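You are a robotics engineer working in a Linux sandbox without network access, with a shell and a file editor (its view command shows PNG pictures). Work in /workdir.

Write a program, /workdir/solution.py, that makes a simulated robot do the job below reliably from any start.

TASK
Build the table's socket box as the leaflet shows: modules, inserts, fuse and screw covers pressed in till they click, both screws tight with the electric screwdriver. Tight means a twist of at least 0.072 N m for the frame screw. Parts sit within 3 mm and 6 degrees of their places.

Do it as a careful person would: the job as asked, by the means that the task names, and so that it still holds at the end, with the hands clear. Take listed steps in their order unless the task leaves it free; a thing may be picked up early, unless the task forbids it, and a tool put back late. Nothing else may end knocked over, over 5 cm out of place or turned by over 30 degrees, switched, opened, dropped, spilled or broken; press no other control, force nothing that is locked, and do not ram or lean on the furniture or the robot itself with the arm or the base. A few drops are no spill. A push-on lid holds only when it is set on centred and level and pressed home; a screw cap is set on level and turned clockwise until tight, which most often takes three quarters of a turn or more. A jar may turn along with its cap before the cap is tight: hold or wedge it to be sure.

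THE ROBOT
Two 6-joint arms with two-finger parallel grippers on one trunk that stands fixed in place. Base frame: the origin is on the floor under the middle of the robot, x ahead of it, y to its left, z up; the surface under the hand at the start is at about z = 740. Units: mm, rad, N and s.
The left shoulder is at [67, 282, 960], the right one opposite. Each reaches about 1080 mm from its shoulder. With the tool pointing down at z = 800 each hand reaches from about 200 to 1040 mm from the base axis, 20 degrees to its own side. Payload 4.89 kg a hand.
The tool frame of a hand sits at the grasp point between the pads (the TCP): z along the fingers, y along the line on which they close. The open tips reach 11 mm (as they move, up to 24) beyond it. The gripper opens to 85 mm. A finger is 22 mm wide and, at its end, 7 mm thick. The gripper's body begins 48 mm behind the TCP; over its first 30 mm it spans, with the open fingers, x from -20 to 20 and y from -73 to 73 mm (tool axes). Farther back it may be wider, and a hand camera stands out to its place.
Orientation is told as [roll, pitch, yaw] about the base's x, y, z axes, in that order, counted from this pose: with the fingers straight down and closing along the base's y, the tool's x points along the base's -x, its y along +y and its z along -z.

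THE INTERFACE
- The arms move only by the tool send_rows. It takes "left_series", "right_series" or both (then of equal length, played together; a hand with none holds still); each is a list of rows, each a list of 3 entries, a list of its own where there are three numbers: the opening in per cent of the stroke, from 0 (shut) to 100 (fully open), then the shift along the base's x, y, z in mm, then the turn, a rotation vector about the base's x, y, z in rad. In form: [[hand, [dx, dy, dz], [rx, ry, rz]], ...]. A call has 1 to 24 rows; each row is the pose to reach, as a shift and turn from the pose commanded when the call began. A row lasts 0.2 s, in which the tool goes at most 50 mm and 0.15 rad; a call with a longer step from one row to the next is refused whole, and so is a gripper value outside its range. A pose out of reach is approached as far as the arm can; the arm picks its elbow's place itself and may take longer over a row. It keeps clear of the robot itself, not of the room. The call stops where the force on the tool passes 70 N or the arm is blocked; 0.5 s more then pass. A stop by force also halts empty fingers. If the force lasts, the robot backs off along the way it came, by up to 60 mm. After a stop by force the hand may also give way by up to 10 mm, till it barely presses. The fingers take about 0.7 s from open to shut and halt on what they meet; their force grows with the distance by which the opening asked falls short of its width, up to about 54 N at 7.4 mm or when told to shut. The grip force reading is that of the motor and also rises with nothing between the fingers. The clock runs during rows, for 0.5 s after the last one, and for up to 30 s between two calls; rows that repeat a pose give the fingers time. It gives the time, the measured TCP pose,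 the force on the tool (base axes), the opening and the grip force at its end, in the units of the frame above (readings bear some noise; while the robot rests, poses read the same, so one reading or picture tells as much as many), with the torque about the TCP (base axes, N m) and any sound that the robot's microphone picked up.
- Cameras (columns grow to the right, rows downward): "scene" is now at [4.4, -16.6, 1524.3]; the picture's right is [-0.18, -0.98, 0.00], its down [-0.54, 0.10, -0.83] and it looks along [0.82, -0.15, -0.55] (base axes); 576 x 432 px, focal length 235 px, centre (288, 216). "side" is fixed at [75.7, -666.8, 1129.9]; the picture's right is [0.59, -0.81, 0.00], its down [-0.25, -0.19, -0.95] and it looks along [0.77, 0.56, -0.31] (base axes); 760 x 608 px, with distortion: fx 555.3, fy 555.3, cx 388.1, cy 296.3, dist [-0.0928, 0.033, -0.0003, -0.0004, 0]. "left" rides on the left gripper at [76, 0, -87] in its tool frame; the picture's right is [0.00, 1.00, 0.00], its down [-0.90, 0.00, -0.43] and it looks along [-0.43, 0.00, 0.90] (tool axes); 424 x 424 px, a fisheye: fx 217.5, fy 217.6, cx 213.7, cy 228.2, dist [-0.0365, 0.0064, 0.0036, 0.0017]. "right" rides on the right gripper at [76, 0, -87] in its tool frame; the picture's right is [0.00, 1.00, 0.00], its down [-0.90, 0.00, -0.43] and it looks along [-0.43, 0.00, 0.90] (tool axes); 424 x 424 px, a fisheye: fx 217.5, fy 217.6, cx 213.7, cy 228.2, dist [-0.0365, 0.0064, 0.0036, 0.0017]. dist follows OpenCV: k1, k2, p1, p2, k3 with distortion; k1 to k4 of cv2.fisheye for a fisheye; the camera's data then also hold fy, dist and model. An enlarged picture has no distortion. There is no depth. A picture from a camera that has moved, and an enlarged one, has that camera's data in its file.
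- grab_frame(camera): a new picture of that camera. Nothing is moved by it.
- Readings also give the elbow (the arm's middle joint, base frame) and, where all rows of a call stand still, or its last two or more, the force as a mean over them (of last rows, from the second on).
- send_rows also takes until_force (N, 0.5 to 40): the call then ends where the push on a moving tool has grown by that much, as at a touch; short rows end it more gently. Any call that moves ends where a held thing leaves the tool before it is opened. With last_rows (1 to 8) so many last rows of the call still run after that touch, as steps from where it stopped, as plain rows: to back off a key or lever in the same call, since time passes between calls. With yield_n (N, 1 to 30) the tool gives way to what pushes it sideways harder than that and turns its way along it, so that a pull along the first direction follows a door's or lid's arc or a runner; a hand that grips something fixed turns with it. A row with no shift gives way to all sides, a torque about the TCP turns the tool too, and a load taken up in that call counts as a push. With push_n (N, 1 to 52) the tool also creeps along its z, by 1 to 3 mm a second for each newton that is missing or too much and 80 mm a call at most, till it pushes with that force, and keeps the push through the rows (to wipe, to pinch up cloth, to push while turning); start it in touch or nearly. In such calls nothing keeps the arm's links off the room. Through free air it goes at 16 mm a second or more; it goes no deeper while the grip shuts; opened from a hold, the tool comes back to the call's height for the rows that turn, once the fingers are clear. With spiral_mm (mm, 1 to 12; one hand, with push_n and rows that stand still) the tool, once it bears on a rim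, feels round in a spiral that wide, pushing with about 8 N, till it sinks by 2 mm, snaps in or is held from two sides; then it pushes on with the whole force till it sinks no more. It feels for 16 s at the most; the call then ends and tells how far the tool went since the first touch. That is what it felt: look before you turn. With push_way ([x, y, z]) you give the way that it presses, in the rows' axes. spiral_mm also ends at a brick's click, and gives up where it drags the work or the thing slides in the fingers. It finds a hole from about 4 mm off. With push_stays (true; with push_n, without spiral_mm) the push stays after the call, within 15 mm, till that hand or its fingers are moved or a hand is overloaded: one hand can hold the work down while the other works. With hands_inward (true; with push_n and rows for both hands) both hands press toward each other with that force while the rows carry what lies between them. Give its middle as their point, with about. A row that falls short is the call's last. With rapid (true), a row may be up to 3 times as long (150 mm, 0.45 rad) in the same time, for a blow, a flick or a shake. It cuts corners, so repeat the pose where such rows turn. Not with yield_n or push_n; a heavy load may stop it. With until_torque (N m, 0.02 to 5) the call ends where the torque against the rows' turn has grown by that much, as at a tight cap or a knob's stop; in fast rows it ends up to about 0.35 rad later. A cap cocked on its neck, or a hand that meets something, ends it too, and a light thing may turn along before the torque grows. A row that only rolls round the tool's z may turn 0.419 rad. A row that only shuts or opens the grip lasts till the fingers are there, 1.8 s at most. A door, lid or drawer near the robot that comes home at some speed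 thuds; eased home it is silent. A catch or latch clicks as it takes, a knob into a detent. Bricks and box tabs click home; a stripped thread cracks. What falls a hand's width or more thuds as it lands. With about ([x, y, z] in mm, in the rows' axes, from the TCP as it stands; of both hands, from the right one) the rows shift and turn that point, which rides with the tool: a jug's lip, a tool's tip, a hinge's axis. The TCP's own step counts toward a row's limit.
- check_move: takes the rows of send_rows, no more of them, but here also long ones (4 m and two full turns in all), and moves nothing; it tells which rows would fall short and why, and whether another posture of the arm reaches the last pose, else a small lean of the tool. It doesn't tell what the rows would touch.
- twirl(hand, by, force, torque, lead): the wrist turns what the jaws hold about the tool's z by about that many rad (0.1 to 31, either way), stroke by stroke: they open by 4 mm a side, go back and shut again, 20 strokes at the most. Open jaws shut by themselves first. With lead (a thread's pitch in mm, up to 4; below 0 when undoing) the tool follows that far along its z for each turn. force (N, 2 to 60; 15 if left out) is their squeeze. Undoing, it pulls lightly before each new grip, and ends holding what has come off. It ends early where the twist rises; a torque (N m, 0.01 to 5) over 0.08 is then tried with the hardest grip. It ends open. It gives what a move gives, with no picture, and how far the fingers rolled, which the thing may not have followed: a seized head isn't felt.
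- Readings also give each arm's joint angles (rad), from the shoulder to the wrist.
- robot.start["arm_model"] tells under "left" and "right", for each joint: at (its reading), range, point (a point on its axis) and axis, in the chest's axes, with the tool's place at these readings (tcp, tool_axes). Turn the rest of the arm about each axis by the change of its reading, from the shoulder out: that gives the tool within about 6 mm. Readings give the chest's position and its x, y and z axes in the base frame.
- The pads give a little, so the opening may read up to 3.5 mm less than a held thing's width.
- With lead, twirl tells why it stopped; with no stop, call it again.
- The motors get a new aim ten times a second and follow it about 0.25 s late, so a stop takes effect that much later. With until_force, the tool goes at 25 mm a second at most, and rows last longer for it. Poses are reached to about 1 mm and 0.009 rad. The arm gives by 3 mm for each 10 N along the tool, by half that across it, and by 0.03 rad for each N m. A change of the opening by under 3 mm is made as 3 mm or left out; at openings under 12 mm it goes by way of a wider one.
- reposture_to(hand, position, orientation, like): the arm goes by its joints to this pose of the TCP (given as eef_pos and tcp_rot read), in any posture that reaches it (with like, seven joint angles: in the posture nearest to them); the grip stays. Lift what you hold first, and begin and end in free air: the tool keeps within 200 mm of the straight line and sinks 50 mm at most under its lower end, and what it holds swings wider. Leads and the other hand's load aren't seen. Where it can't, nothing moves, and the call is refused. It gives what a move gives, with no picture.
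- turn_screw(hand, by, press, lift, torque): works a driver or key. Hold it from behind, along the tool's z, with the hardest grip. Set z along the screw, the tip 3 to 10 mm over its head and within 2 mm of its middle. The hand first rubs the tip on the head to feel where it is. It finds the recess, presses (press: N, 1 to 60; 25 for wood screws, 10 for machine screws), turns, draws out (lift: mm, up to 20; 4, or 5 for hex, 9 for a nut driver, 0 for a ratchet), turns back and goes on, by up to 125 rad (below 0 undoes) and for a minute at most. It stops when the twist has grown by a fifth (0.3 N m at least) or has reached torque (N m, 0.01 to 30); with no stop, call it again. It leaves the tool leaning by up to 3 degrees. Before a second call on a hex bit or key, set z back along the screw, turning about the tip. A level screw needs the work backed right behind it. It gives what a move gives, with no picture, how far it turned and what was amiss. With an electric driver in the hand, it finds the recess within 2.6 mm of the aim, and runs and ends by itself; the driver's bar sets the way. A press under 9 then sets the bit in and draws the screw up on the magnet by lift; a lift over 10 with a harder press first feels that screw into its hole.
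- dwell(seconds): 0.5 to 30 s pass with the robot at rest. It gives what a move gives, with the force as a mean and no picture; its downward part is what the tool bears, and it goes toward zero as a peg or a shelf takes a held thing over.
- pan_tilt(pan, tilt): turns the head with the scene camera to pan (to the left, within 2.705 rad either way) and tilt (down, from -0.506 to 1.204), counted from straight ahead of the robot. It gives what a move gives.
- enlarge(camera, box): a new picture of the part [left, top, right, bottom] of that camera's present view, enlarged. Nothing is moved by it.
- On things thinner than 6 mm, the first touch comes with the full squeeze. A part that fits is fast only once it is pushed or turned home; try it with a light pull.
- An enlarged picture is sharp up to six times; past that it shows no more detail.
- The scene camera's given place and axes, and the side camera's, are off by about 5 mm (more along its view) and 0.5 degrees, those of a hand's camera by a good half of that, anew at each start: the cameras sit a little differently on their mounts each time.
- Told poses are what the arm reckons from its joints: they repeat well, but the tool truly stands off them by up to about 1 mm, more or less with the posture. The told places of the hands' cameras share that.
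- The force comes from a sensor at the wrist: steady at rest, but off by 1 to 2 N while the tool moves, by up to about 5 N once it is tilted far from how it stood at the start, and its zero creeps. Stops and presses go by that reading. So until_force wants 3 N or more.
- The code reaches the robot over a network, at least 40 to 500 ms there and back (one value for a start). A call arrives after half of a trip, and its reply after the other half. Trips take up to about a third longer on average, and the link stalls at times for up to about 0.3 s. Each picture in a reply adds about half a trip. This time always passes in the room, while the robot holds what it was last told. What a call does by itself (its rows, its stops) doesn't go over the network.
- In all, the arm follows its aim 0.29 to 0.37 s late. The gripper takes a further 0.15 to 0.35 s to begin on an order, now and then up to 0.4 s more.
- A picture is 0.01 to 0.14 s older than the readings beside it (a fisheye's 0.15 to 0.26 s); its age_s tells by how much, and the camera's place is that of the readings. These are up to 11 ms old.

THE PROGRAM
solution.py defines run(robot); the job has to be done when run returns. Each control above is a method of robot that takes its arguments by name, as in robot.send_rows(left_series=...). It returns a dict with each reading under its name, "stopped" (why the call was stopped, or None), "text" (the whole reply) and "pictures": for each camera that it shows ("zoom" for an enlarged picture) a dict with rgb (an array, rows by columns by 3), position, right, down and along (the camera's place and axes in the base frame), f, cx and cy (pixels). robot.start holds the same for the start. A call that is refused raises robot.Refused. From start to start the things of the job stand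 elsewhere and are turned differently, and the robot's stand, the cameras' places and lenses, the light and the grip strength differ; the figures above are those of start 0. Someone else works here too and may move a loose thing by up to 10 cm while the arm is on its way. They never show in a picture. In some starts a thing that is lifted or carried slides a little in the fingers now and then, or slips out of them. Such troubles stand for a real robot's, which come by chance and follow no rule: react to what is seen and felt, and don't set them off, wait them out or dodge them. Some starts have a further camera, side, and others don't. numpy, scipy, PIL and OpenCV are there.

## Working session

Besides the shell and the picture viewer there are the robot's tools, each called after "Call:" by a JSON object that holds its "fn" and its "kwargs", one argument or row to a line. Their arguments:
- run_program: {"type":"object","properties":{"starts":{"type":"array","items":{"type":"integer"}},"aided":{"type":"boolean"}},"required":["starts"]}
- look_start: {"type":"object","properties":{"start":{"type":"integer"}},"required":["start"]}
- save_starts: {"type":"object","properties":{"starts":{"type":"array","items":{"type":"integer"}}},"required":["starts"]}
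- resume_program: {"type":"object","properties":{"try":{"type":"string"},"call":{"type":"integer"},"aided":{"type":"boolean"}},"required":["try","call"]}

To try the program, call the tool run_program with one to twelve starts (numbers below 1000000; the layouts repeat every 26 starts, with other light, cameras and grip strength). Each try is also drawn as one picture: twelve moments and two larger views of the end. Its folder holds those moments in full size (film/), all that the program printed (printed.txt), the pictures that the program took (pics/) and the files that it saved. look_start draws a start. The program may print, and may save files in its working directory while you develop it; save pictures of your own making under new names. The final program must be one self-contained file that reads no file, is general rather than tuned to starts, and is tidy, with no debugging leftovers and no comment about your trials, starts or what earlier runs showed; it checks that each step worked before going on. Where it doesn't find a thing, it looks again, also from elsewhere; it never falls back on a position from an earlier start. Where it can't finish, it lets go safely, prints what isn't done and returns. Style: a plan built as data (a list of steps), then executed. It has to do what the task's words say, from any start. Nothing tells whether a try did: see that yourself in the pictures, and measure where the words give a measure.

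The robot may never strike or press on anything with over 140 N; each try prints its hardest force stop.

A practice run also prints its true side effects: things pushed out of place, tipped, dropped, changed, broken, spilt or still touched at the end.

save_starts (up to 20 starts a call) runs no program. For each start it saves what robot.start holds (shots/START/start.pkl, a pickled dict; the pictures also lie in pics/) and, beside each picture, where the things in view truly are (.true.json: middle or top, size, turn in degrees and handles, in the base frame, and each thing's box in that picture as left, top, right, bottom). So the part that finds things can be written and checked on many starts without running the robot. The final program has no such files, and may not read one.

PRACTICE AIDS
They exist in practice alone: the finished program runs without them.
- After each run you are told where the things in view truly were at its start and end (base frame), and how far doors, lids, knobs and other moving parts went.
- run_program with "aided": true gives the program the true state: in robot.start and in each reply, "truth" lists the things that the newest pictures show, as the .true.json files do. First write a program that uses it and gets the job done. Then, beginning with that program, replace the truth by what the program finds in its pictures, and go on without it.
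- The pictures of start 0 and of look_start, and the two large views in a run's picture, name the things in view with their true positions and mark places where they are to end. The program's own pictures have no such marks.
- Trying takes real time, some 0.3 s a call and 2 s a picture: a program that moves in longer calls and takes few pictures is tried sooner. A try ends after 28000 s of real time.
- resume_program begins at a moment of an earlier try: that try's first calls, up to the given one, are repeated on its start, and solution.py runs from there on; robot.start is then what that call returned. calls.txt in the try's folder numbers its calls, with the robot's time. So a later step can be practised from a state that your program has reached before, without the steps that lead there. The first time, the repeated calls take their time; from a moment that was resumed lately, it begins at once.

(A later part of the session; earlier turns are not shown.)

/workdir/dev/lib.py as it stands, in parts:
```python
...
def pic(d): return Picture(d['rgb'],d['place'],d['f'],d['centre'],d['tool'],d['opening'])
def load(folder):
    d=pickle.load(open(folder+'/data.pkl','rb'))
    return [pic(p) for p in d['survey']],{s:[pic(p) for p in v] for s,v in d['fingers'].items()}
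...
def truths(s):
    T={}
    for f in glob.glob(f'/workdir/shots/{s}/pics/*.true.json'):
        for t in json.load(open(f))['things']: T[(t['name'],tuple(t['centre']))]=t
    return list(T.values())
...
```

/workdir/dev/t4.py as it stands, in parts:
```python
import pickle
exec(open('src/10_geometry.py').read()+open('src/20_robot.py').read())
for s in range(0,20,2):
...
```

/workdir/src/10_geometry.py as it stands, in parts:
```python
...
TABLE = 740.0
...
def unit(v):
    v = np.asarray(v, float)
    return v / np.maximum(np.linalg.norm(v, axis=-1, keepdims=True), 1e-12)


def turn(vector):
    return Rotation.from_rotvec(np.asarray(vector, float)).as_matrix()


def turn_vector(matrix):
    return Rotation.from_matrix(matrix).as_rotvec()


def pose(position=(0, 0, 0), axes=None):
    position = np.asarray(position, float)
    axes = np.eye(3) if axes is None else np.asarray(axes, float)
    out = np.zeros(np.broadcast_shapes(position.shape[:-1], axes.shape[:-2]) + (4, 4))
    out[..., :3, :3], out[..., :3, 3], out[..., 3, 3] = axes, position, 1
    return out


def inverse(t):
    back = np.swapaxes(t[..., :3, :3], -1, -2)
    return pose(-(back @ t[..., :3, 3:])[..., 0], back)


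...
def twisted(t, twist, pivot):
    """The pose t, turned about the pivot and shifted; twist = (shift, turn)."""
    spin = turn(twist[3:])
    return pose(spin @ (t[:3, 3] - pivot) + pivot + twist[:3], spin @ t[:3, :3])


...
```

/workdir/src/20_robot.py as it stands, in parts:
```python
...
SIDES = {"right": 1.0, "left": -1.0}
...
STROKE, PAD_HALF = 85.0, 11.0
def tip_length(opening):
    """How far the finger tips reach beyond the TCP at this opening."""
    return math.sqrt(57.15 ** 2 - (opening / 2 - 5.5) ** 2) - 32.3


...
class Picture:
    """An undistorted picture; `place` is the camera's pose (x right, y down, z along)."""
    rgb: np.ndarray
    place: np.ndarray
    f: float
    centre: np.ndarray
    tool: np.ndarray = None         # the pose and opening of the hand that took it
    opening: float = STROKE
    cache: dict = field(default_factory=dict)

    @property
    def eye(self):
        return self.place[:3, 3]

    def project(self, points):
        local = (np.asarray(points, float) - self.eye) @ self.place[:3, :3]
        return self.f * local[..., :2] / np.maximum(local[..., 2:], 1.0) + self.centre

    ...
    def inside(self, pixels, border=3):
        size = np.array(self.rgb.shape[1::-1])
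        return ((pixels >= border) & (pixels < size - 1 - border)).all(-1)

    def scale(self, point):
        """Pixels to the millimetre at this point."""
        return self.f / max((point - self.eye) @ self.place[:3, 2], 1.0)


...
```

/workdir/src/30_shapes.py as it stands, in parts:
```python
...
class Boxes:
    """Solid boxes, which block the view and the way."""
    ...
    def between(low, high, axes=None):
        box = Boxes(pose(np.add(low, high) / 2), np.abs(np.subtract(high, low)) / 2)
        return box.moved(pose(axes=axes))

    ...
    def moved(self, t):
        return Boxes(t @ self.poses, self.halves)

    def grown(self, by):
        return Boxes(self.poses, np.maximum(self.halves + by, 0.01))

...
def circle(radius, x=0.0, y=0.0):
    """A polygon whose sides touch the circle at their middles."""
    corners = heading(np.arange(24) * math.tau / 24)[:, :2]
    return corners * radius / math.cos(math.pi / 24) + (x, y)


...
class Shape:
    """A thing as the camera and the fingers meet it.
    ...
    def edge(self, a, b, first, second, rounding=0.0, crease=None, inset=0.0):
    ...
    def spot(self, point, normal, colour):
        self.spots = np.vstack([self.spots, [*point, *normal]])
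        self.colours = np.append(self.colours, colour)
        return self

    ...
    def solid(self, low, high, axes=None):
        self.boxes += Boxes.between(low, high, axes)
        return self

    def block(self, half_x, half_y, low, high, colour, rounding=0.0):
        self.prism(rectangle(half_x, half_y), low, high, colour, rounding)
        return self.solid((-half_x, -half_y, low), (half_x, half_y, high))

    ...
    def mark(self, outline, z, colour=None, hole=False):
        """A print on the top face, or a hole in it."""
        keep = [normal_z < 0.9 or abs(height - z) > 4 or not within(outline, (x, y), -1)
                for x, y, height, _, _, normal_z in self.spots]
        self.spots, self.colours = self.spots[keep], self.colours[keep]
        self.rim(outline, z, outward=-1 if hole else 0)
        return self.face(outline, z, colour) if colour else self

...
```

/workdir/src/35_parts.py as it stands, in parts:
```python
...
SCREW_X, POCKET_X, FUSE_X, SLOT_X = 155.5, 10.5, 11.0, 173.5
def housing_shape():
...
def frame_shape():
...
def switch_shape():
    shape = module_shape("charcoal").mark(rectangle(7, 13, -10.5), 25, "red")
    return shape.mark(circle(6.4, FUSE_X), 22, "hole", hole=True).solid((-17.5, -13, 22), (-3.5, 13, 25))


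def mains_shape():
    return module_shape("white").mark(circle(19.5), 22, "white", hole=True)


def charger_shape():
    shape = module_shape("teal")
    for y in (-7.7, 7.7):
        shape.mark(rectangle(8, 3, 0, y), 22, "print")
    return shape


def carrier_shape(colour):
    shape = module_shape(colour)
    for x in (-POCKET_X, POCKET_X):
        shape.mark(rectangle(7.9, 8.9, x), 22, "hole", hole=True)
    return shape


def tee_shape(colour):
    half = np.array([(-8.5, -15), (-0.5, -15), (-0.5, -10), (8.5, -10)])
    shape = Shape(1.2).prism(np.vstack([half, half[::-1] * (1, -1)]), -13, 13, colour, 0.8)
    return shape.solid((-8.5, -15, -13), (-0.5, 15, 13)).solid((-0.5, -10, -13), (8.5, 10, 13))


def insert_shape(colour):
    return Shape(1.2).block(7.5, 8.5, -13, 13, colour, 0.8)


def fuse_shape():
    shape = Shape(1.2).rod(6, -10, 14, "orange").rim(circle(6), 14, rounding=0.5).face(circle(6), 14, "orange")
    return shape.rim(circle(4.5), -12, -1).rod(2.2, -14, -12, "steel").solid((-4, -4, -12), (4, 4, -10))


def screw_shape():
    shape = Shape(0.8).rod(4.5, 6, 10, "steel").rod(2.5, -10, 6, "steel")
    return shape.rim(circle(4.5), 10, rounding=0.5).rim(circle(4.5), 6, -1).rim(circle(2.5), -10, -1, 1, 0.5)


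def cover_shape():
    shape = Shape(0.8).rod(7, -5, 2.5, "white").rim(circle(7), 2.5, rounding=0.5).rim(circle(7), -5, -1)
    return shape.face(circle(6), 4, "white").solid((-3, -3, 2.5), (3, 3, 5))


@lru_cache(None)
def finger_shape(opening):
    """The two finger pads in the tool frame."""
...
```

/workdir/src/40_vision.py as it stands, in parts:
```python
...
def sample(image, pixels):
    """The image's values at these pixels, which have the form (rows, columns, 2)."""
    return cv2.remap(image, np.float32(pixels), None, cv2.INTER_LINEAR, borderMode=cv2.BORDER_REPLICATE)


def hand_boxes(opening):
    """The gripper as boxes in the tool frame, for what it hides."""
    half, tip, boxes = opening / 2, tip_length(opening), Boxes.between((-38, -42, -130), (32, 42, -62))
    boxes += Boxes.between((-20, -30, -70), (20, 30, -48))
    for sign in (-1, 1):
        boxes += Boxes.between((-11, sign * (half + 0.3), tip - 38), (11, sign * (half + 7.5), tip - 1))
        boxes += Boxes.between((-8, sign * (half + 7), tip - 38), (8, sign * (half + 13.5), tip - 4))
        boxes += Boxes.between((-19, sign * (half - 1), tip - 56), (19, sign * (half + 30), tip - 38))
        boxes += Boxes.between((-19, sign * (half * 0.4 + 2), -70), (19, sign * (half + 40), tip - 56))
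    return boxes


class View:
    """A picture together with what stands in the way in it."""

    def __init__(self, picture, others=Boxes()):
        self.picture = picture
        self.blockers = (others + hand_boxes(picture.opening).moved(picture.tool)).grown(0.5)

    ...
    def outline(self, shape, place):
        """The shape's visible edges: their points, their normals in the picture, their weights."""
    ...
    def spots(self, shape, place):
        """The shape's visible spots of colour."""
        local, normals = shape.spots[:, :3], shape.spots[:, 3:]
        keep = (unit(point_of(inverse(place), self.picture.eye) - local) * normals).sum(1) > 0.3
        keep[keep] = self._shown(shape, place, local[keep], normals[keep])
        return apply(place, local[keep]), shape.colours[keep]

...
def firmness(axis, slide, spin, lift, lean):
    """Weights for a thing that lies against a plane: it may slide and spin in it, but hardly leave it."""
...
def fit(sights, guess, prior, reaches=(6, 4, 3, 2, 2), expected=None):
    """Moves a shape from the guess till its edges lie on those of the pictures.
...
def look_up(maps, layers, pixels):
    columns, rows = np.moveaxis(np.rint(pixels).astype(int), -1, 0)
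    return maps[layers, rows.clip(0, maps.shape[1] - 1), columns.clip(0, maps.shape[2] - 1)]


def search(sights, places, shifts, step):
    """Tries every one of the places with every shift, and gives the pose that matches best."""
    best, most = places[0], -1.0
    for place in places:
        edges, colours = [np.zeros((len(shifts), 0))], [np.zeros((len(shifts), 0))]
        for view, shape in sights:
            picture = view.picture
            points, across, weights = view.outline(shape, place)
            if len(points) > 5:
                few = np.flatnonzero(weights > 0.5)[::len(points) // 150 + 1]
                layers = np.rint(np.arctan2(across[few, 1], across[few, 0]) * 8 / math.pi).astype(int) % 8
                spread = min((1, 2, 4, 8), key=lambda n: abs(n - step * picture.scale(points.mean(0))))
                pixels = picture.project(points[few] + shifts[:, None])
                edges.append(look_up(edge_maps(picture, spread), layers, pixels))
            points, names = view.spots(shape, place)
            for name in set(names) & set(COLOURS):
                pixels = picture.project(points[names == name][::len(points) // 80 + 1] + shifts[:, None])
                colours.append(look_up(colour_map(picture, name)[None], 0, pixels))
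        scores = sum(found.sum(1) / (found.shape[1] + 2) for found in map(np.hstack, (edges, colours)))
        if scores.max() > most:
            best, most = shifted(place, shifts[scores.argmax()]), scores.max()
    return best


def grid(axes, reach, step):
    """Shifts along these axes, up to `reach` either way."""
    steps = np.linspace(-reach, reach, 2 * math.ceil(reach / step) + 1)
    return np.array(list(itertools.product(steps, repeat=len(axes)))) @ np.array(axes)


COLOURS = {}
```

View /workdir/pics/m.png

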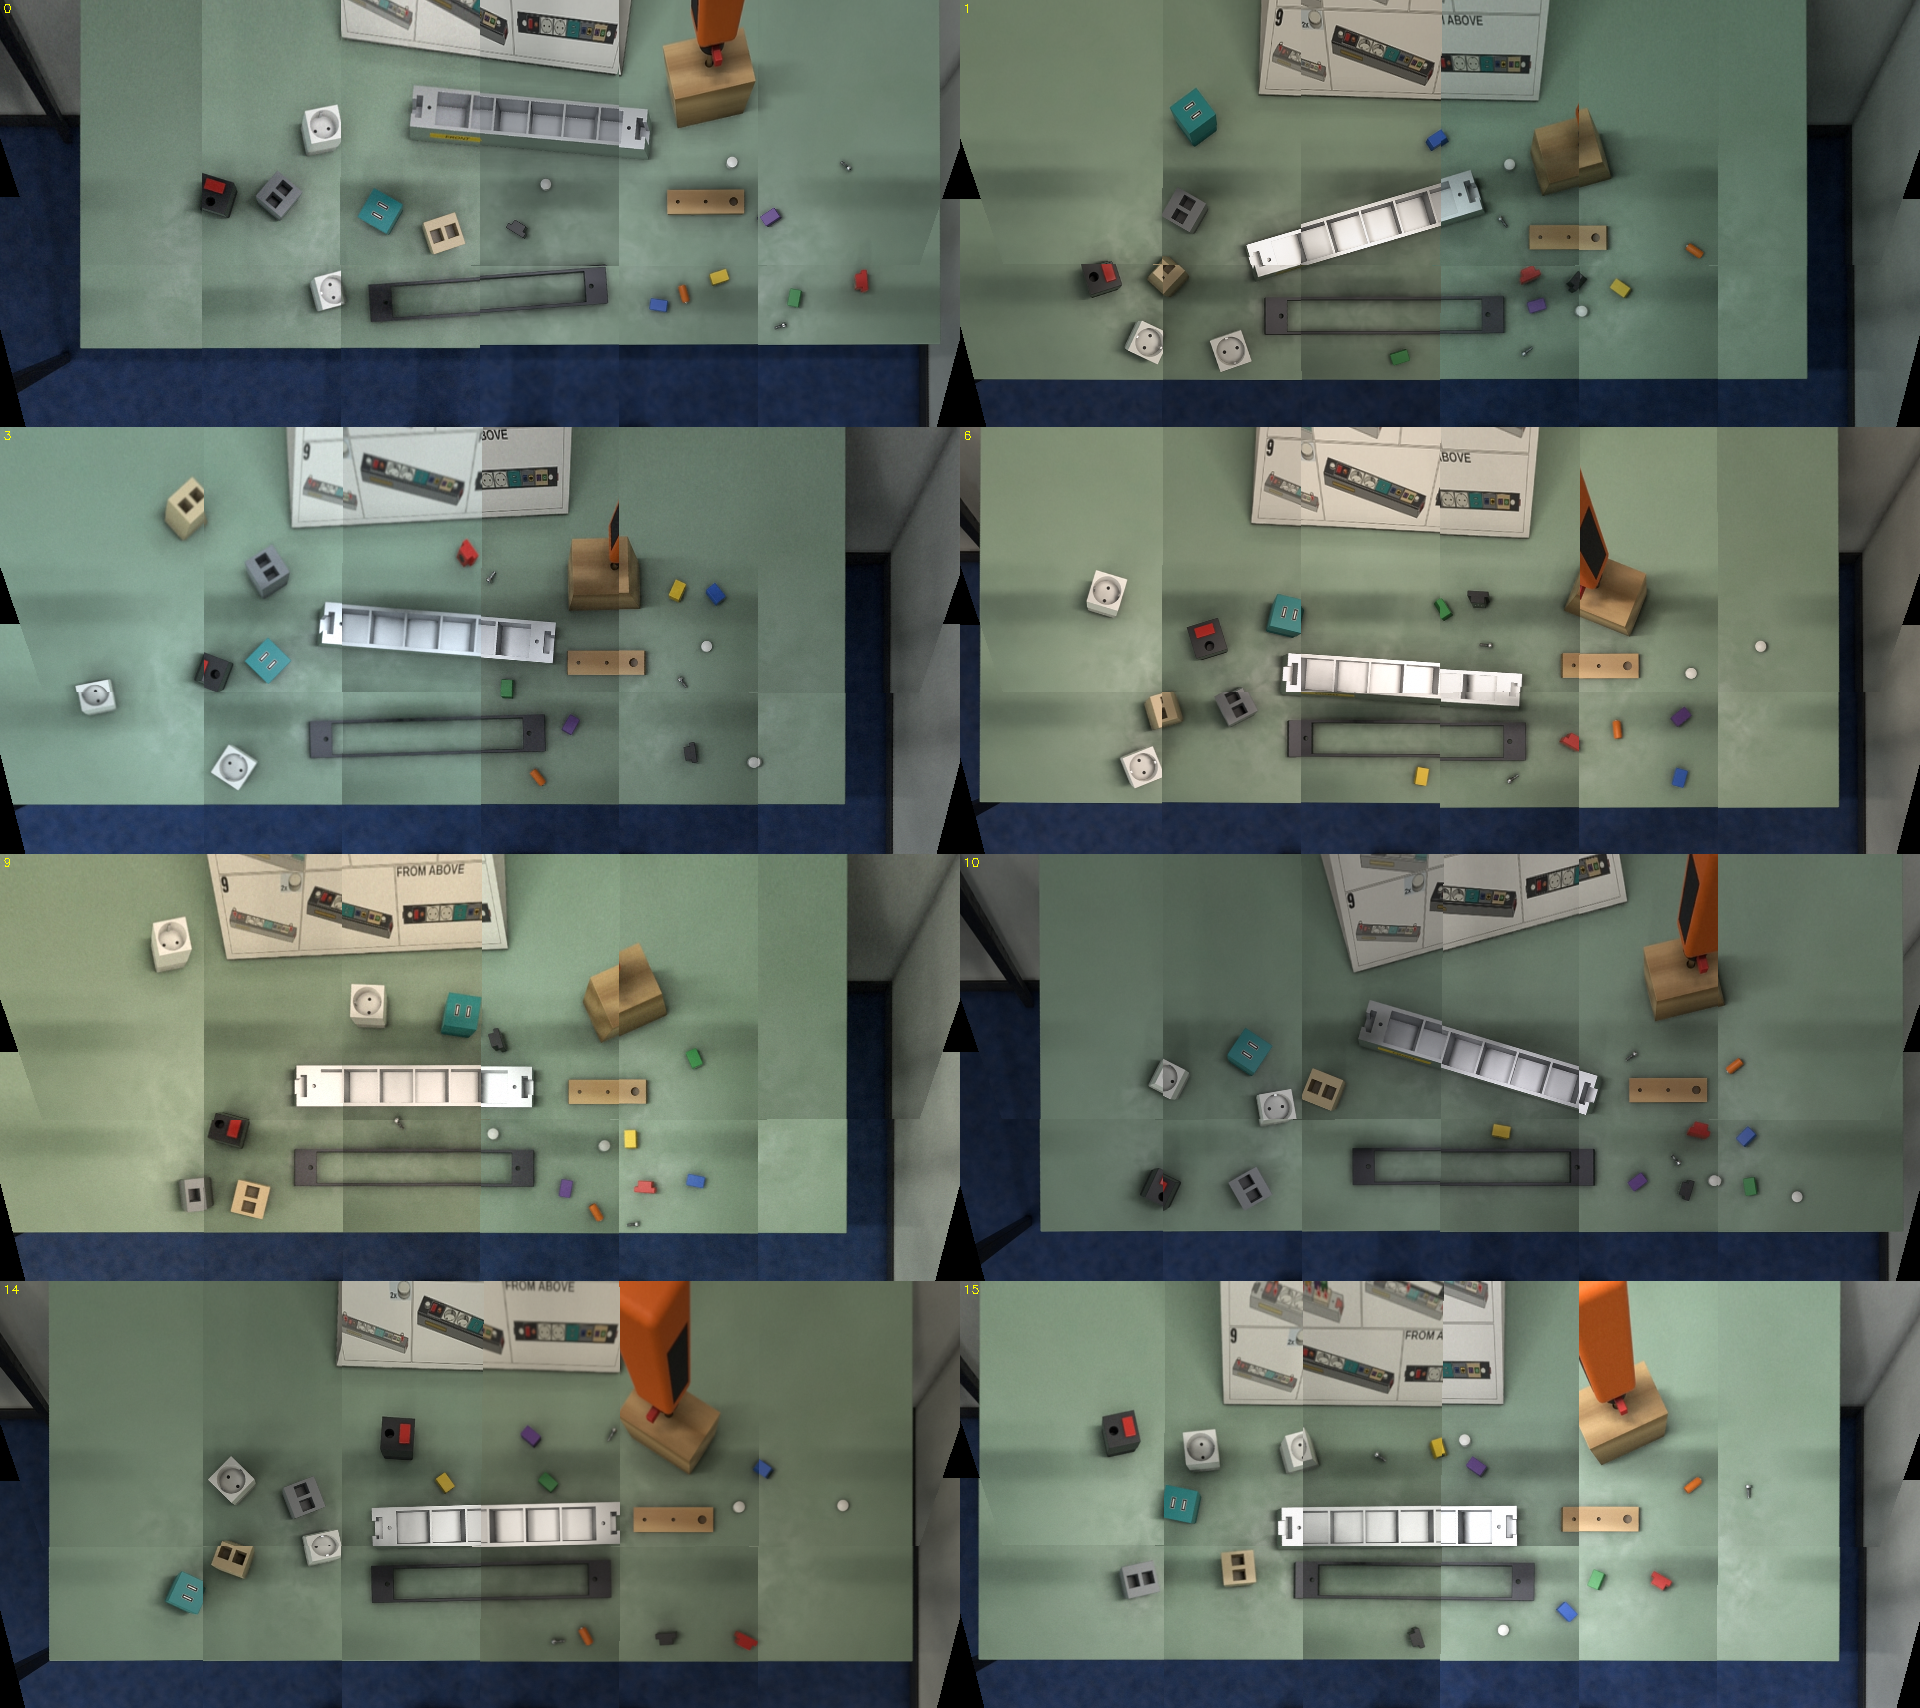

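```bash
cd /workdir; python3 - <<'E'
s=open('src/35_parts.py').read()
a=s.index("@lru_cache(None)\ndef finger_shape")
s=s[:a]+'''def finger_shape():
    """The two pads of the open gripper, in the tool frame."""
    shape, tip = Shape(1.0), tip_length(STROKE)
    for sign in (-1, 1):
        inner, strip, outer = (sign * (STROKE / 2 + y) for y in (0.44, 2.03, 7.1))
        root = tip - 37.03
        shape.edge((-PAD_HALF, inner, root), (-PAD_HALF, inner, tip - 7), -X, -sign * Y)
        for y in (strip, outer):
            shape.edge((PAD_HALF, y, root), (PAD_HALF, y, tip - 7), X, X)
        shape.edge((PAD_HALF, strip, root), (PAD_HALF, outer, root), X, X, inset=0.5)
        shape.edge((PAD_HALF, inner, tip), (PAD_HALF, outer, tip), X, Z, 4.03, crease=0, inset=0.8)
    return shape


def leaflet_shape():
    """The lower part of the leaning leaflet; x runs along its foot."""
    back = turn(-0.44 * X)
    sheet = Shape(8.0).edge((-210, 0, 0), (210, 0, 0), -Y, -Y)
    for x in (-210, 210):
        sheet.edge((x, 0, 0), (x, 0, 100), -Y, -Y)
    for x, z in itertools.product(np.linspace(-200, 200, 25), (6, 20, 35)):
        sheet.spot((x, 0, z), -Y, "white")
    shape = Shape(8.0).add(sheet, pose(axes=back)).solid((-212, 0, 0), (212, 60, 297), back)
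    return shape.solid((-212, 50, 0), (212, 200, 20))


def block_shape():
    shape = Shape(3.0).block(58, 18, -7.5, 7.5, "wood")
    for x, radius in ((-42, 2.8), (0, 2.8), (42, 6.5)):
        shape.mark(circle(radius, x), 7.5, hole=True)
    return shape


def stand_shape():
    return Shape(3.0).block(55, 30, -32.5, 32.5, "wood")


UPRIGHT, ON_ITS_BACK, ON_ITS_SIDE = np.eye(3), turn(math.pi / 2 * Y), turn(math.pi / 2 * X)


@dataclass(eq=False)
class Kind:
    """One kind of part; in its own frame it stands as it does in the finished box."""
    shape: Shape
    colour: str
    rests: list             # the ways in which it lies on the table, the usual one first
    symmetry: int = 1       # how many turns about its z leave it the same; 0 if it is round

    def height(self, axes):
        """How high its origin is above the table when it rests with these axes."""
        edges = self.shape.edges
        lowest = edges[:, :3] @ axes[2] - edges[:, 12]
        return -lowest.min()


KINDS = {
    "leaflet": Kind(leaflet_shape(), "white", [UPRIGHT]),
    "stand": Kind(stand_shape(), "wood", [UPRIGHT], 2),
    "block": Kind(block_shape(), "wood", [UPRIGHT]),
    "housing": Kind(housing_shape(), "aluminium", [UPRIGHT], 2),
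    "frame": Kind(frame_shape(), "black", [UPRIGHT], 2),
    "switch": Kind(switch_shape(), "charcoal", [UPRIGHT]),
    "mains": Kind(mains_shape(), "white", [UPRIGHT], 2),
    "charger": Kind(charger_shape(), "teal", [UPRIGHT], 2),
    "grey carrier": Kind(carrier_shape("grey"), "grey", [UPRIGHT], 2),
    "beige carrier": Kind(carrier_shape("beige"), "beige", [UPRIGHT], 2),
    "inlet": Kind(tee_shape("black"), "black", [UPRIGHT]),
    "grommet": Kind(tee_shape("red"), "red", [UPRIGHT]),
    "fuse": Kind(fuse_shape(), "orange", [ON_ITS_BACK], 0),
    "cover": Kind(cover_shape(), "white", [UPRIGHT], 0),
    "screw": Kind(screw_shape(), "steel", [turn(math.radians(80) * Y)], 0),
    **{f"{colour} insert": Kind(insert_shape(colour), colour, [ON_ITS_BACK], 2)
       for colour in ("blue", "yellow", "purple", "green")},
}
'''
open('src/35_parts.py','w').write(s)
s=open('src/40_vision.py').read()
s=s.replace("    def __init__(self, picture, others=Boxes()):\n        self.picture = picture\n        self.blockers = (others + hand_boxes(picture.opening).moved(picture.tool)).grown(0.5)",
"    def __init__(self, picture, others=Boxes()):\n        self.picture = picture\n        self.blockers = (others + hand_boxes(picture.opening).moved(picture.tool)).grown(0.5)")
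open('src/40_vision.py','w').write(s)
E
cat >> dev/lib.py <<'E'
NAMES={'socket':'housing','power':'inlet','cable':'grommet','trim':'frame','switch':'switch','mains':'mains','charger':'charger','grey':'grey carrier','beige':'beige carrier','blue':'blue insert','yellow':'yellow insert','purple':'purple insert','green':'green insert','fuse':'fuse','frame':'screw','screw':'cover'}
def true_pose(t):
    name=NAMES[t['name'].split()[0]]; k=KINDS[name]; yaw=math.radians(t['yaw'])+(math.pi if t['tilt']>45 else 0)
    R=turn(yaw*Z)@k.rests[0]
    return name,pose([*t['centre'][:2],TABLE+k.height(k.rests[0])],R)
def fix_of(p):
    q=Picture(p.rgb,inverse(p.tool)@p.place,p.f,p.centre,pose(),p.opening)
    v=View(q); v.blockers=Boxes(); S=[(v,finger_shape())]
    g=search(S,[pose()],grid([X,Y,Z],9,0.9),0.9)
    g,sup=fit(S,g,firmness(Z,3,0.004,3,0.004),expected=pose())
    return inverse(q.place)@inverse(g)@q.place,sup
def survey_of(s):
    f=f'/workdir/dev/survey{s}.pkl'
    if not os.path.exists(f):
        S,F=load(f'/workdir/runs/013_start{s}')
        for i,side in enumerate(SIDES):
            fix,sup=fix_of(F[side][0]); print(s,side,fix[:3,3],round(sup,2))
            for p in S[6*i:6*i+6]: p.place=p.place@fix
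        pickle.dump([dict(rgb=p.rgb,place=p.place,f=p.f,centre=p.centre,tool=p.tool,opening=p.opening) for p in S],open(f,'wb'))
    return [pic(d) for d in pickle.load(open(f,'rb'))]
E
cat > dev/t8.py <<'E'
exec(open('/workdir/dev/lib.py').read())
starts=[0,1,3,6,9,10,14,15,16,17]
C={};E={}
for s in starts:
    S=survey_of(s)
    for i in (0,6):
        w=np.median(np.vstack([p.rgb[120:300:4,120:300:4].reshape(-1,3) for p in S[i:i+6]]),0)
        for p in S[i:i+6]:
            px=cv2.blur(p.rgb,(3,3))[::4,::4].reshape(-1,3)+3.; t=np.log(px/w); t-=t.mean(1,keepdims=True); cl=np.linalg.norm(t,axis=1)<0.06
            p.white=np.median(px[cl],0); 
            C.setdefault('table',[]).append((px[cl][::40])/p.white)
    T=[true_pose(t) for t in truths(s)]
    for name,P in T:
        k=KINDS[name]; others=sum((KINDS[n].shape.boxes.moved(Q) for n,Q in T if Q is not P),Boxes())
        V=[View(p,others) for p in S if p.inside(p.project(P[:3,3]),-100 if name in('housing','frame') else 25)]
        Q,sup=fit([(v,k.shape) for v in V],P,firmness(Z,5,0.1,1,0.005),(4,3,2,2))
        E.setdefault(name,[]).append([*(P[:3,:3].T@(Q-P)[:3,3]),*(Q-P)[:3,3],np.degrees(turn_vector(Q[:3,:3]@P[:3,:3].T))[2],sup])
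        for v in V:
            pts,names=v.spots(k.shape,Q)
            if len(pts):
                c=(sample(cv2.blur(v.picture.rgb,(2,2)),v.picture.project(pts)[None])[0]+3.)/v.picture.white
                for n in set(names): C.setdefault(f'{n}/{name}',[]).append(c[names==n])
for n,e in E.items(): e=np.array(e); print(f'{n:14}',e.mean(0),e.std(0)[3:],e[:,-1].min().round(2))
for n in sorted(C):
    c=np.vstack(C[n])*[0.86,1,0.87]; l=np.log(c); f=np.stack([l[:,0]-l[:,1],l[:,2]-l[:,1],np.log(c.mean(1))],1)
    print(f'{n:24}',len(c),*np.percentile(f,[5,50,95],axis=0).T)
pickle.dump(C,open('dev/colours.pkl','wb'))
E
time python3 dev/t8.py
```

```text
0 right [-1.65  0.36 -6.44] 0.98
0 left [ 0.03 -0.12  3.65] 0.95
1 right [0.12 1.67 0.67] 0.96
1 left [ 1.3  -1.63  0.79] 0.97
3 right [-0.64 -0.41 -1.74] 0.97
3 left [ 2.38 -2.46 -0.84] 0.95
6 right [ 0.24 -1.26  5.68] 0.97
6 left [ 0.23 -1.75 -4.69] 0.97
9 right [-0.72  1.21 -0.76] 0.97
9 left [-0.15 -0.26 -0.76] 0.97
10 right [ 1.99 -0.82 -2.6 ] 0.97
10 left [-3.05 -1.27 -4.5 ] 0.96
14 right [-1.25 -1.83  6.24] 0.94
14 left [-0.76  0.18 -0.98] 0.97
15 right [-1.2  -1.55  6.56] 0.97
15 left [ 2.06  1.79 -4.44] 0.97
16 right [ 0.25 -0.23 -0.07] 0.95
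16 left [ 4.15 -0.77  1.47] 0.92
17 right [ 1.88 -0.89 -2.8 ] 0.96
17 left [-2.58  1.29  0.54] 0.97
housing        [-0.02 -0.01  1.17 -0.59  0.1   1.17 -0.11  0.82] [0.42 0.45 0.25 0.34 0.05] 0.75
inlet          [ 0.27  0.14 -0.28 -0.94  0.27 -0.28 -0.29  0.87] [0.52 0.56 0.84 0.82 0.03] 0.81
grommet        [-0.39  0.18 -0.49 -0.49  0.11 -0.49  0.12  0.82] [0.54 0.64 0.7  0.69 0.05] 0.73
frame          [ 0.09 -0.61 -0.22 -0.62  0.13 -0.22  0.07  0.81] [0.47 0.69 0.35 0.22 0.05] 0.69
switch         [ 0.53  0.45 -0.03 -0.8  -0.18 -0.03  0.14  0.78] [0.74 0.48 0.83 0.27 0.05] 0.73
mains          [-0.26  0.14 -0.62 -0.63  0.32 -0.62  0.05  0.86] [0.54 0.63 0.46 0.24 0.07] 0.66
charger        [-0.08  0.02 -0.66 -0.58 -0.28 -0.66  0.03  0.77] [0.72 0.45 0.63 0.41 0.06] 0.66
grey carrier   [-0.21  0.31 -0.31 -0.87  0.2  -0.31 -0.15  0.77] [0.46 0.75 0.69 0.31 0.06] 0.69
beige carrier  [-0.34 -0.08 -0.69 -0.59  0.31 -0.69 -0.02  0.82] [0.68 0.62 0.44 0.32 0.07] 0.71
blue insert    [ 0.58 -0.3  -0.03 -0.91  0.03 -0.58  0.1   0.82] [0.54 0.71 0.51 0.52 0.05] 0.73
yellow insert  [ 0.41 -0.17 -0.79 -0.58  0.07 -0.41  0.69  0.71] [0.73 0.5  0.93 1.3  0.05] 0.64
purple insert  [ 0.89  0.18  0.01 -0.59  0.75 -0.89  0.02  0.78] [0.48 0.53 0.56 0.72 0.07] 0.65
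green insert   [-0.25 -0.2  -0.2  -1.17  0.01  0.25 -0.02  0.78] [0.71 0.62 0.59 0.61 0.04] 0.71
fuse           [ 0.58 -0.3  -0.25 -1.04  0.17 -0.58 -0.01  0.83] [0.4  0.68 0.6  0.28 0.05] 0.73
screw          [ 0.48 -0.19 -0.22 -0.78 -0.34 -0.51  0.11  0.47] [0.77 0.79 0.73 4.73 0.17] 0.29
aluminium/housing        16669 [-0.05 -0.03 -0.01] [-0.02  0.    0.03] [-0.41  0.29  0.65]
beige/beige carrier      1751 [0.04 0.08 0.1 ] [-0.27 -0.22 -0.18] [-0.31  0.2   0.29]
black/frame              5499 [-0.08 -0.03  0.  ] [-0.04  0.02  0.06] [-0.98 -0.67 -0.47]
black/inlet              1371 [-0.13 -0.02  0.01] [-0.11 -0.    0.03] [-1.18 -0.73 -0.42]
blue/blue insert         373 [-0.6  -0.43 -0.18] [-0.06  0.51  0.62] [-1.27 -0.58 -0.14]
charcoal/switch          1612 [-0.11 -0.02  0.06] [-0.08 -0.01  0.03] [-1.33 -0.87 -0.51]
green/green insert       252 [-0.79 -0.59 -0.23] [-0.61 -0.47 -0.2 ] [-1.27 -0.54 -0.21]
grey/grey carrier        1122 [-0.07 -0.03 -0.01] [-0.02  0.01  0.03] [-0.37 -0.13  0.  ]
hole/beige carrier       799 [0.08 0.14 0.2 ] [-0.47 -0.32 -0.18] [-1.3  -0.78 -0.29]
hole/grey carrier        556 [-0.09 -0.03  0.01] [-0.04  0.01  0.05] [-1.82 -1.16 -0.58]
hole/switch              90 [-0.17 -0.01  0.15] [-0.12  0.    0.1 ] [-3.39 -2.45 -1.3 ]
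orange/fuse              589 [0.34 0.58 0.64] [-0.96 -0.75 -0.44] [-0.74 -0.31 -0.04]
print/charger            320 [-0.3  -0.11 -0.02] [-0.06 -0.02  0.  ] [-0.8  -0.27  0.19]
purple/purple insert     336 [-0.09  0.17  0.31] [0.03 0.41 0.62] [-1.17 -0.64 -0.12]
red/grommet              1313 [0.62 0.92 1.17] [-0.18 -0.08 -0.02] [-0.77 -0.29 -0.09]
red/switch               532 [0.39 1.04 1.38] [-0.15 -0.08 -0.  ] [-0.79 -0.45  0.16]
steel/fuse               141 [-0.06  0.09  0.37] [-0.45 -0.18 -0.08] [-0.52 -0.22  0.18]
steel/screw              737 [-0.16 -0.11 -0.04] [-0.15 -0.1  -0.01] [-0.71 -0.32  0.14]
table                    20698 [-0.17 -0.15 -0.12] [-0.16 -0.14 -0.11] [-0.37 -0.09  0.04]
teal/charger             2164 [-1.04 -0.79 -0.53] [-0.05  0.    0.02] [-0.85 -0.26 -0.11]
white/mains              4475 [-0.05 -0.01  0.01] [-0.07 -0.03 -0.01] [-0.19  0.3   0.49]
yellow/yellow insert     319 [-0.1   0.12  0.16] [-1.39 -0.96 -0.28] [-0.83 -0.28  0.17]
real	0m7.330s
user	0m6.969s
sys	0m0.401s
```

```bash
cd /workdir; python3 - <<'E'
s=open('src/40_vision.py').read()
s=s.replace("\n\nCOLOURS = {}\n","")
s=s.replace('''def hand_boxes(opening):''','''# Tint (log of red and of blue over green), its tolerance, and the range of the log brightness,
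# all in a light that gives the table its usual green and the brightness 1.
TABLE_GREEN = np.array([0.86, 1.0, 0.87])
COLOURS = {
    "table": (-0.15, -0.14, 0.07, -0.9, 0.4), "aluminium": (-0.03, 0.0, 0.08, -0.8, 2.0),
    "white": (-0.01, -0.03, 0.08, -0.15, 2.0), "grey": (-0.03, 0.01, 0.08, -0.9, 0.15),
    "black": (-0.03, 0.01, 0.12, -4.0, -0.35), "hole": (0.0, -0.1, 0.5, -5.0, -0.45),
    "print": (-0.05, -0.02, 0.2, -5.0, 2.0), "steel": (-0.08, -0.07, 0.14, -3.0, 2.0),
    "beige": (0.08, -0.22, 0.1, -0.6, 0.7), "wood": (0.2, -0.42, 0.14, -1.1, 0.5),
    "teal": (-0.85, 0.0, 0.15, -1.5, 0.5), "green": (-0.65, -0.5, 0.15, -1.6, 0.4),
    "blue": (-0.45, 0.52, 0.17, -1.5, 0.5), "purple": (0.2, 0.45, 0.17, -1.6, 0.4),
    "yellow": (0.12, -1.05, 0.17, -1.2, 0.6), "orange": (0.6, -0.78, 0.2, -1.2, 0.6),
    "red": (1.0, -0.08, 0.2, -1.3, 0.6),
}


def table_colour(rgb, expected):
    """The colour of the table in this picture: that of the pixels with about the expected tint."""
    pixels = cv2.blur(rgb, (3, 3))[::4, ::4].reshape(-1, 3) + 3.0
    tint = np.log(pixels / expected)
    alike = np.linalg.norm(tint - tint.mean(1, keepdims=True), axis=1) < 0.06
    return np.median(pixels[alike], 0) if alike.mean() > 0.1 else expected


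def colour_map(picture, name):
    """How well each pixel has this colour, from 0 to 1."""
    cache = picture.cache
    if "tint" not in cache:
        even = (cv2.GaussianBlur(np.float32(picture.rgb), (0, 0), 0.8) + 3) * np.float32(
            TABLE_GREEN / table_colour(picture.rgb, picture.table))
        cache["tint"], cache["light"] = np.log(even[..., ::2] / even[..., 1:2]), np.log(even.mean(2))
    if name not in cache:
        *usual, tolerance, darkest, lightest = COLOURS[name]
        usual, tint, light = np.float32(usual), cache["tint"], cache["light"]
        if usual @ usual > 0.22:        # glare and shade pale or deepen a strong colour
            usual = usual * np.clip(tint @ usual / (usual @ usual), 0.55, 1.5)[..., None]
        match = np.clip(2 - 1.5 * np.linalg.norm(tint - usual, axis=2) / tolerance, 0, 1)
        match *= np.clip(0.5 + 5 * np.minimum(light - darkest, lightest - light), 0, 1)
        if name == "steel":             # it mirrors the table, and shows by its glints and shades
            patchy = np.abs(light - cv2.medianBlur(light, 5)) + np.abs(light - cv2.blur(light, (11, 11)))
            match *= np.clip(cv2.blur(patchy, (3, 3)) / 0.06 - 0.5, 0, 1)
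        cache[name] = match
    return cache[name]


def hand_boxes(opening):''')
s=s.replace("for name in set(names) & set(COLOURS):","for name in set(names):")
s+='''

def colour_share(sights, place, only=None):
    """The share of the shape's visible spots (or of those of one colour) that look as they should."""
    found = [np.zeros(0)]
    for view, shape in sights:
        points, names = view.spots(shape, place)
        for name in set(names) & {only} if only else set(names):
            pixels = view.picture.project(points[names == name])
            found.append(look_up(colour_map(view.picture, name)[None], 0, pixels))
    found = np.concatenate(found)
    return found.sum() / (len(found) + 0.5)


def locate(shape, guess, views, reach, swing, axis=Z, lift=1.0, lean=0.005):
    """Finds a shape that may be `reach` mm and `swing` rad from the guess, square to the axis.

    Gives its pose, and a score from 0 to 1 for how well the pictures bear it out.
    """
    sights = [(view, shape) for view in views]
    points = np.vstack([view.outline(shape, guess)[0] for view in views] + [np.zeros((0, 3))])
    if len(points) < 10:
        return guess, 0.0
    middle = points.mean(0)
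    size = np.linalg.norm(np.cross(points - middle, axis), axis=1).mean() * 1.3
    finest = 1.5 / max(view.picture.scale(middle) for view in views)
    first = unit(np.cross(axis, guess[:3, np.abs(axis @ guess[:3, :3]).argmin()]))
    place, step = guess, max(reach / 8, finest, size * swing / 40)
    while True:
        angles = grid([[1]], min(swing, math.pi), 1.5 * step / size)
        places = [twisted(place, np.concatenate([np.zeros(3), angle * axis]), middle) for angle in angles]
        place = search(sights, places, grid([first, np.cross(axis, first)], reach, step), step)
        if step < 2.5 * finest:
            break
        reach, swing, step = 1.5 * step, min(swing, 2 * step / size), max(step / 3, finest)
    place, support = fit(sights, place, firmness(axis, 3.0, 3.0 / size, lift, lean))
    return place, math.sqrt(support * colour_share(sights, place))


class TopView:
    """The table as seen from above, put together from several pictures."""
    CELL = 2.0
    ORIGIN, CELLS = np.array([480.0, -760.0]), (380, 760)

    def __init__(self, pictures, known):
        self.pictures, self.known = pictures, known
        self.clear = [self._clear(picture) for picture in pictures]

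    def _clear(self, picture):
        """The pixels that show neither the hand nor a thing that is known already."""
        clear = np.ones(picture.rgb.shape[:2], np.float32)
        for corners in (self.known.grown(2) + hand_boxes(picture.opening).moved(picture.tool)).corners():
            if ((corners - picture.eye) @ picture.place[:3, 2]).min() > 5:
                cv2.fillConvexPoly(clear, cv2.convexHull(np.int32(picture.project(corners))), 0)
        return clear

    def colour(self, name, level):
        """For each cell, how well it has this colour, and how many pictures show it."""
        to_base = np.array([[0, self.CELL, self.ORIGIN[0]], [self.CELL, 0, self.ORIGIN[1]], [0, 0, level]])
        total = np.zeros(self.CELLS + (2,), np.float32)
        for picture, clear in zip(self.pictures, self.clear):
            lens = np.array([[picture.f, 0, picture.centre[0]], [0, picture.f, picture.centre[1]], Z])
            warp = lens @ picture.place[:3, :3].T @ (to_base - np.outer(picture.eye, Z))
            layers = cv2.GaussianBlur(np.dstack([colour_map(picture, name) * clear, clear]), (0, 0),
                                      0.4 * self.CELL * picture.f / (picture.eye[2] - level))
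            ahead = warp[2, 0] * np.arange(self.CELLS[1]) + warp[2, 1] * np.arange(self.CELLS[0])[:, None]
            total += (ahead + warp[2, 2] > 0)[..., None] * cv2.warpPerspective(
                layers, warp, self.CELLS[::-1], flags=cv2.INTER_LINEAR | cv2.WARP_INVERSE_MAP)
        return total[..., 0] / np.maximum(total[..., 1], 0.5), total[..., 1]

    def candidates(self, kind, rest, count):
        """The poses at which the table shows a patch of this kind's colour and form."""
        shape, height = kind.shape, kind.height(rest)
        spots = shape.spots[(shape.colours == kind.colour) & (shape.spots[:, 3:] @ rest[2] > 0.3), :3] @ rest.T
        colour, _ = self.colour(kind.colour, TABLE + height + spots[:, 2].mean())
        size, moat = np.linalg.norm(spots[:, :2], axis=1).max(), 2 + 2 * shape.spacing + 0.3 * height
        half = math.ceil((size + moat + 8) / self.CELL)
        best, headings = np.zeros(self.CELLS, np.float32), np.zeros(self.CELLS)
        for angle in np.arange(0, math.tau / (kind.symmetry or 1), min(8 / size, 0.5)):
            inner = np.zeros((2 * half + 1,) * 2, np.float32)
            np.add.at(inner, tuple(np.int32(np.rint((spots @ turn(angle * Z).T)[:, :2] / self.CELL) + half).T), 1)
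            away = cv2.distanceTransform(np.uint8(inner == 0), cv2.DIST_L2, 3) * self.CELL
            outer = (away > moat) & (away < moat + 8)
            match = cv2.filter2D(colour, -1, inner / inner.sum() - 0.7 * outer / outer.sum(),
                                 borderType=cv2.BORDER_CONSTANT)
            headings[match > best] = angle
            best = np.maximum(best, match)
        for _ in range(count):
            cell = np.unravel_index(best.argmax(), best.shape)
            if best[cell] < 0.15:
                return
            yield pose([*(self.ORIGIN + self.CELL * np.array(cell)), TABLE + height], turn(headings[cell] * Z) @ rest)
            cv2.circle(best, (int(cell[1]), int(cell[0])), int(min(size, 30) / self.CELL + 4), 0, -1)

    def find(self, kind, rests):
        """The best match for this kind in the pictures: its pose and its score."""
        best = None, 0.0
        for rest in rests:
            for guess in self.candidates(kind, rest, 3):
                views = [View(picture, self.known) for picture in self.pictures]
                shown = np.array([len(view.outline(kind.shape, guess)[0]) for view in views])
                size = np.ptp(kind.shape.edges[:, :3], axis=0).max()
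                order = [k for k in np.argsort(-shown)[:2 if size < 100 else 6] if shown[k] > 0.3 * shown.max()]
                swing = 0.0 if kind.symmetry == 0 and rest[2, 2] > 0.9 else math.pi if size < 100 else 16 / size
                found = locate(kind.shape, guess, [views[k] for k in order], min(4 + size / 6, 16), swing)
                best = max(best, found, key=lambda pair: pair[1])
                if best[1] > 0.8:
                    return best
        return best
'''
open('src/40_vision.py','w').write(s)
s=open('src/35_parts.py').read()
s=s.replace('"charcoal"','"black"').replace('circle(6.4, FUSE_X), 22, "hole", hole','circle(6.4, FUSE_X), 22, hole')
open('src/35_parts.py','w').write(s)
s=open('src/20_robot.py').read()
s=s.replace("    opening: float = STROKE\n    cache","    opening: float = STROKE\n    table: np.ndarray = None        # the table's colour as this camera sees it\n    cache")
open('src/20_robot.py','w').write(s)
s=open('dev/lib.py').read()
s=s.replace("    return [pic(d) for d in pickle.load(open(f,'rb'))]","""    S=[pic(d) for d in pickle.load(open(f,'rb'))]
    for i in (0,6):
        w=np.median(np.vstack([p.rgb[120:300:4,120:300:4].reshape(-1,3) for p in S[i:i+6]]),0)+3
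        for p in S[i:i+6]: p.table=w
    return S""")
open('dev/lib.py','w').write(s)
E
cat > dev/t9.py <<'E'
exec(open('/workdir/dev/lib.py').read())
starts=[int(a) for a in sys.argv[1:]] or [0,1,3,6,9,10,14,15,16,17]
order=['leaflet','stand','housing','frame','block','switch','mains','mains','charger','grey carrier','beige carrier','inlet','grommet','fuse','blue insert','yellow insert','purple insert','green insert','cover','cover','screw','screw']
for s in starts:
    S=survey_of(s); T=[true_pose(t) for t in truths(s)]
    known=Boxes(); out=[]; t0=time.time(); F=[]
    for name in order:
        k=KINDS[name]; P,score=TopView(S,known).find(k,k.rests[:1])
        if P is None: out.append(f'{name} NONE'); continue
        known+=k.shape.boxes.moved(P); F.append((name,P,score))
        if name=='stand': known+=Boxes.between((-22,-22,32),(22,22,190)).moved(P)
        e=[(np.linalg.norm((P-Q)[:2,3]),np.degrees(turn_vector(P[:3,:3]@Q[:3,:3].T)[2])) for n,Q in T if n==name]
        d,a=min(e) if e else (None,None); per=180 if k.symmetry==2 else 360
        if d is not None and name!='cover' : a=(a+per/2)%per-per/2
        bad=d is not None and (d>2.5 or abs(a)>4 and name!='cover')
        out.append(f'{name.split()[0]} {score:.2f}'+(f'({d:.0f},{a:.0f})' if bad and not(name in('screw','cover') and d>20) else ''))
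    print(s,round(time.time()-t0),' '.join(out),flush=True)
    pickle.dump(F,open(f'dev/found{s}.pkl','wb'))
E
(python3 dev/t9.py 0 1 3 6 9 & python3 dev/t9.py 10 14 15 16 17; wait) 2>&1
```

```text
10 19 leaflet 0.91 stand 0.68 housing 0.94 frame 0.93 block 0.91 switch 0.85 mains 0.91 mains 0.87 charger 0.86 grey 0.82 beige 0.85 inlet 0.90 grommet 0.92 fuse 0.75(2,-180) blue 0.87 yellow 0.83 purple 0.79 green 0.86 cover 0.84 cover 0.90 screw 0.70 screw 0.63
0 20 leaflet 0.94 stand 0.62 housing 0.95 frame 0.91 block 0.89 switch 0.84 mains 0.85(1,90) mains 0.89 charger 0.83 grey 0.76 beige 0.81 inlet 0.88 grommet 0.85 fuse 0.83 blue 0.84 yellow 0.81 purple 0.75 green 0.85 cover 0.89 cover 0.82 screw 0.84(2,-59) screw 0.75
14 20 leaflet 0.93 stand 0.53 housing 0.92 frame 0.86 block 0.89 switch 0.82 mains 0.92 mains 0.87 charger 0.91 grey 0.85 beige 0.89 inlet 0.84 grommet 0.90 fuse 0.83 blue 0.76 yellow 0.75 purple 0.92 green 0.92 cover 0.87 cover 0.83 screw 0.71 screw 0.67
1 19 leaflet 0.79 stand 0.63 housing 0.92 frame 0.89 block 0.82 switch 0.81 mains 0.92 mains 0.89 charger 0.88 grey 0.82 beige 0.92 inlet 0.44(1035,40) grommet 0.89 fuse 0.84 blue 0.91 yellow 0.86 purple 0.76 green 0.84 cover 0.88 cover 0.90 screw 0.73 screw 0.76(1,167)
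15 19 leaflet 0.86 stand 0.50 housing 0.89 frame 0.89 block 0.75 switch 0.78 mains 0.83(1,-90) mains 0.85 charger 0.80 grey 0.83 beige 0.81 inlet 0.89 grommet 0.93 fuse 0.79 blue 0.89 yellow 0.70 purple 0.88 green 0.91 cover 0.82 cover 0.78 screw 0.71 screw 0.66
3 20 leaflet 0.73 stand 0.64 housing 0.88 frame 0.89 block 0.86 switch 0.79 mains 0.87(1,90) mains 0.88(1,-90) charger 0.79 grey 0.81 beige 0.82 inlet 0.86 grommet 0.91 fuse 0.79(1,-179) blue 0.69 yellow 0.84 purple 0.90 green 0.88 cover 0.87 cover 0.85 screw 0.72 screw 0.60(2,-157)
16 18 leaflet 0.75 stand 0.35 housing 0.86 frame 0.82 block 0.82 switch 0.85 mains 0.91(1,-90) mains 0.79(1,-90) charger 0.88 grey 0.85 beige 0.89 inlet 0.84 grommet 0.89 fuse 0.88 blue 0.87 yellow 0.84 purple 0.86 green 0.83 cover 0.83 cover 0.85 screw 0.76 screw 0.65
6 19 leaflet 0.83 stand 0.61 housing 0.89 frame 0.90 block 0.80 switch 0.80 mains 0.87 mains 0.85 charger 0.89 grey 0.78 beige 0.87 inlet 0.88 grommet 0.88 fuse 0.80(3,-180) blue 0.89 yellow 0.80 purple 0.91 green 0.90 cover 0.87 cover 0.86 screw 0.75(0,-171) screw 0.81
17 18 leaflet 0.76 stand 0.64 housing 0.91 frame 0.90 block 0.85 switch 0.87 mains 0.92(0,90) mains 0.88 charger 0.90 grey 0.83 beige 0.86 inlet 0.91 grommet 0.91 fuse 0.85 blue 0.90 yellow 0.87 purple 0.75 green 0.87 cover 0.88 cover 0.89 screw 0.75 screw 0.73(2,-48)
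9 18 leaflet 0.89 stand 0.48 housing 0.91 frame 0.92 block 0.78 switch 0.86 mains 0.88(1,90) mains 0.87 charger 0.87 grey 0.87 beige 0.87 inlet 0.86 grommet 0.96 fuse 0.81 blue 0.84 yellow 0.82 purple 0.86 green 0.88 cover 0.89 cover 0.87 screw 0.81 screw 0.60
```

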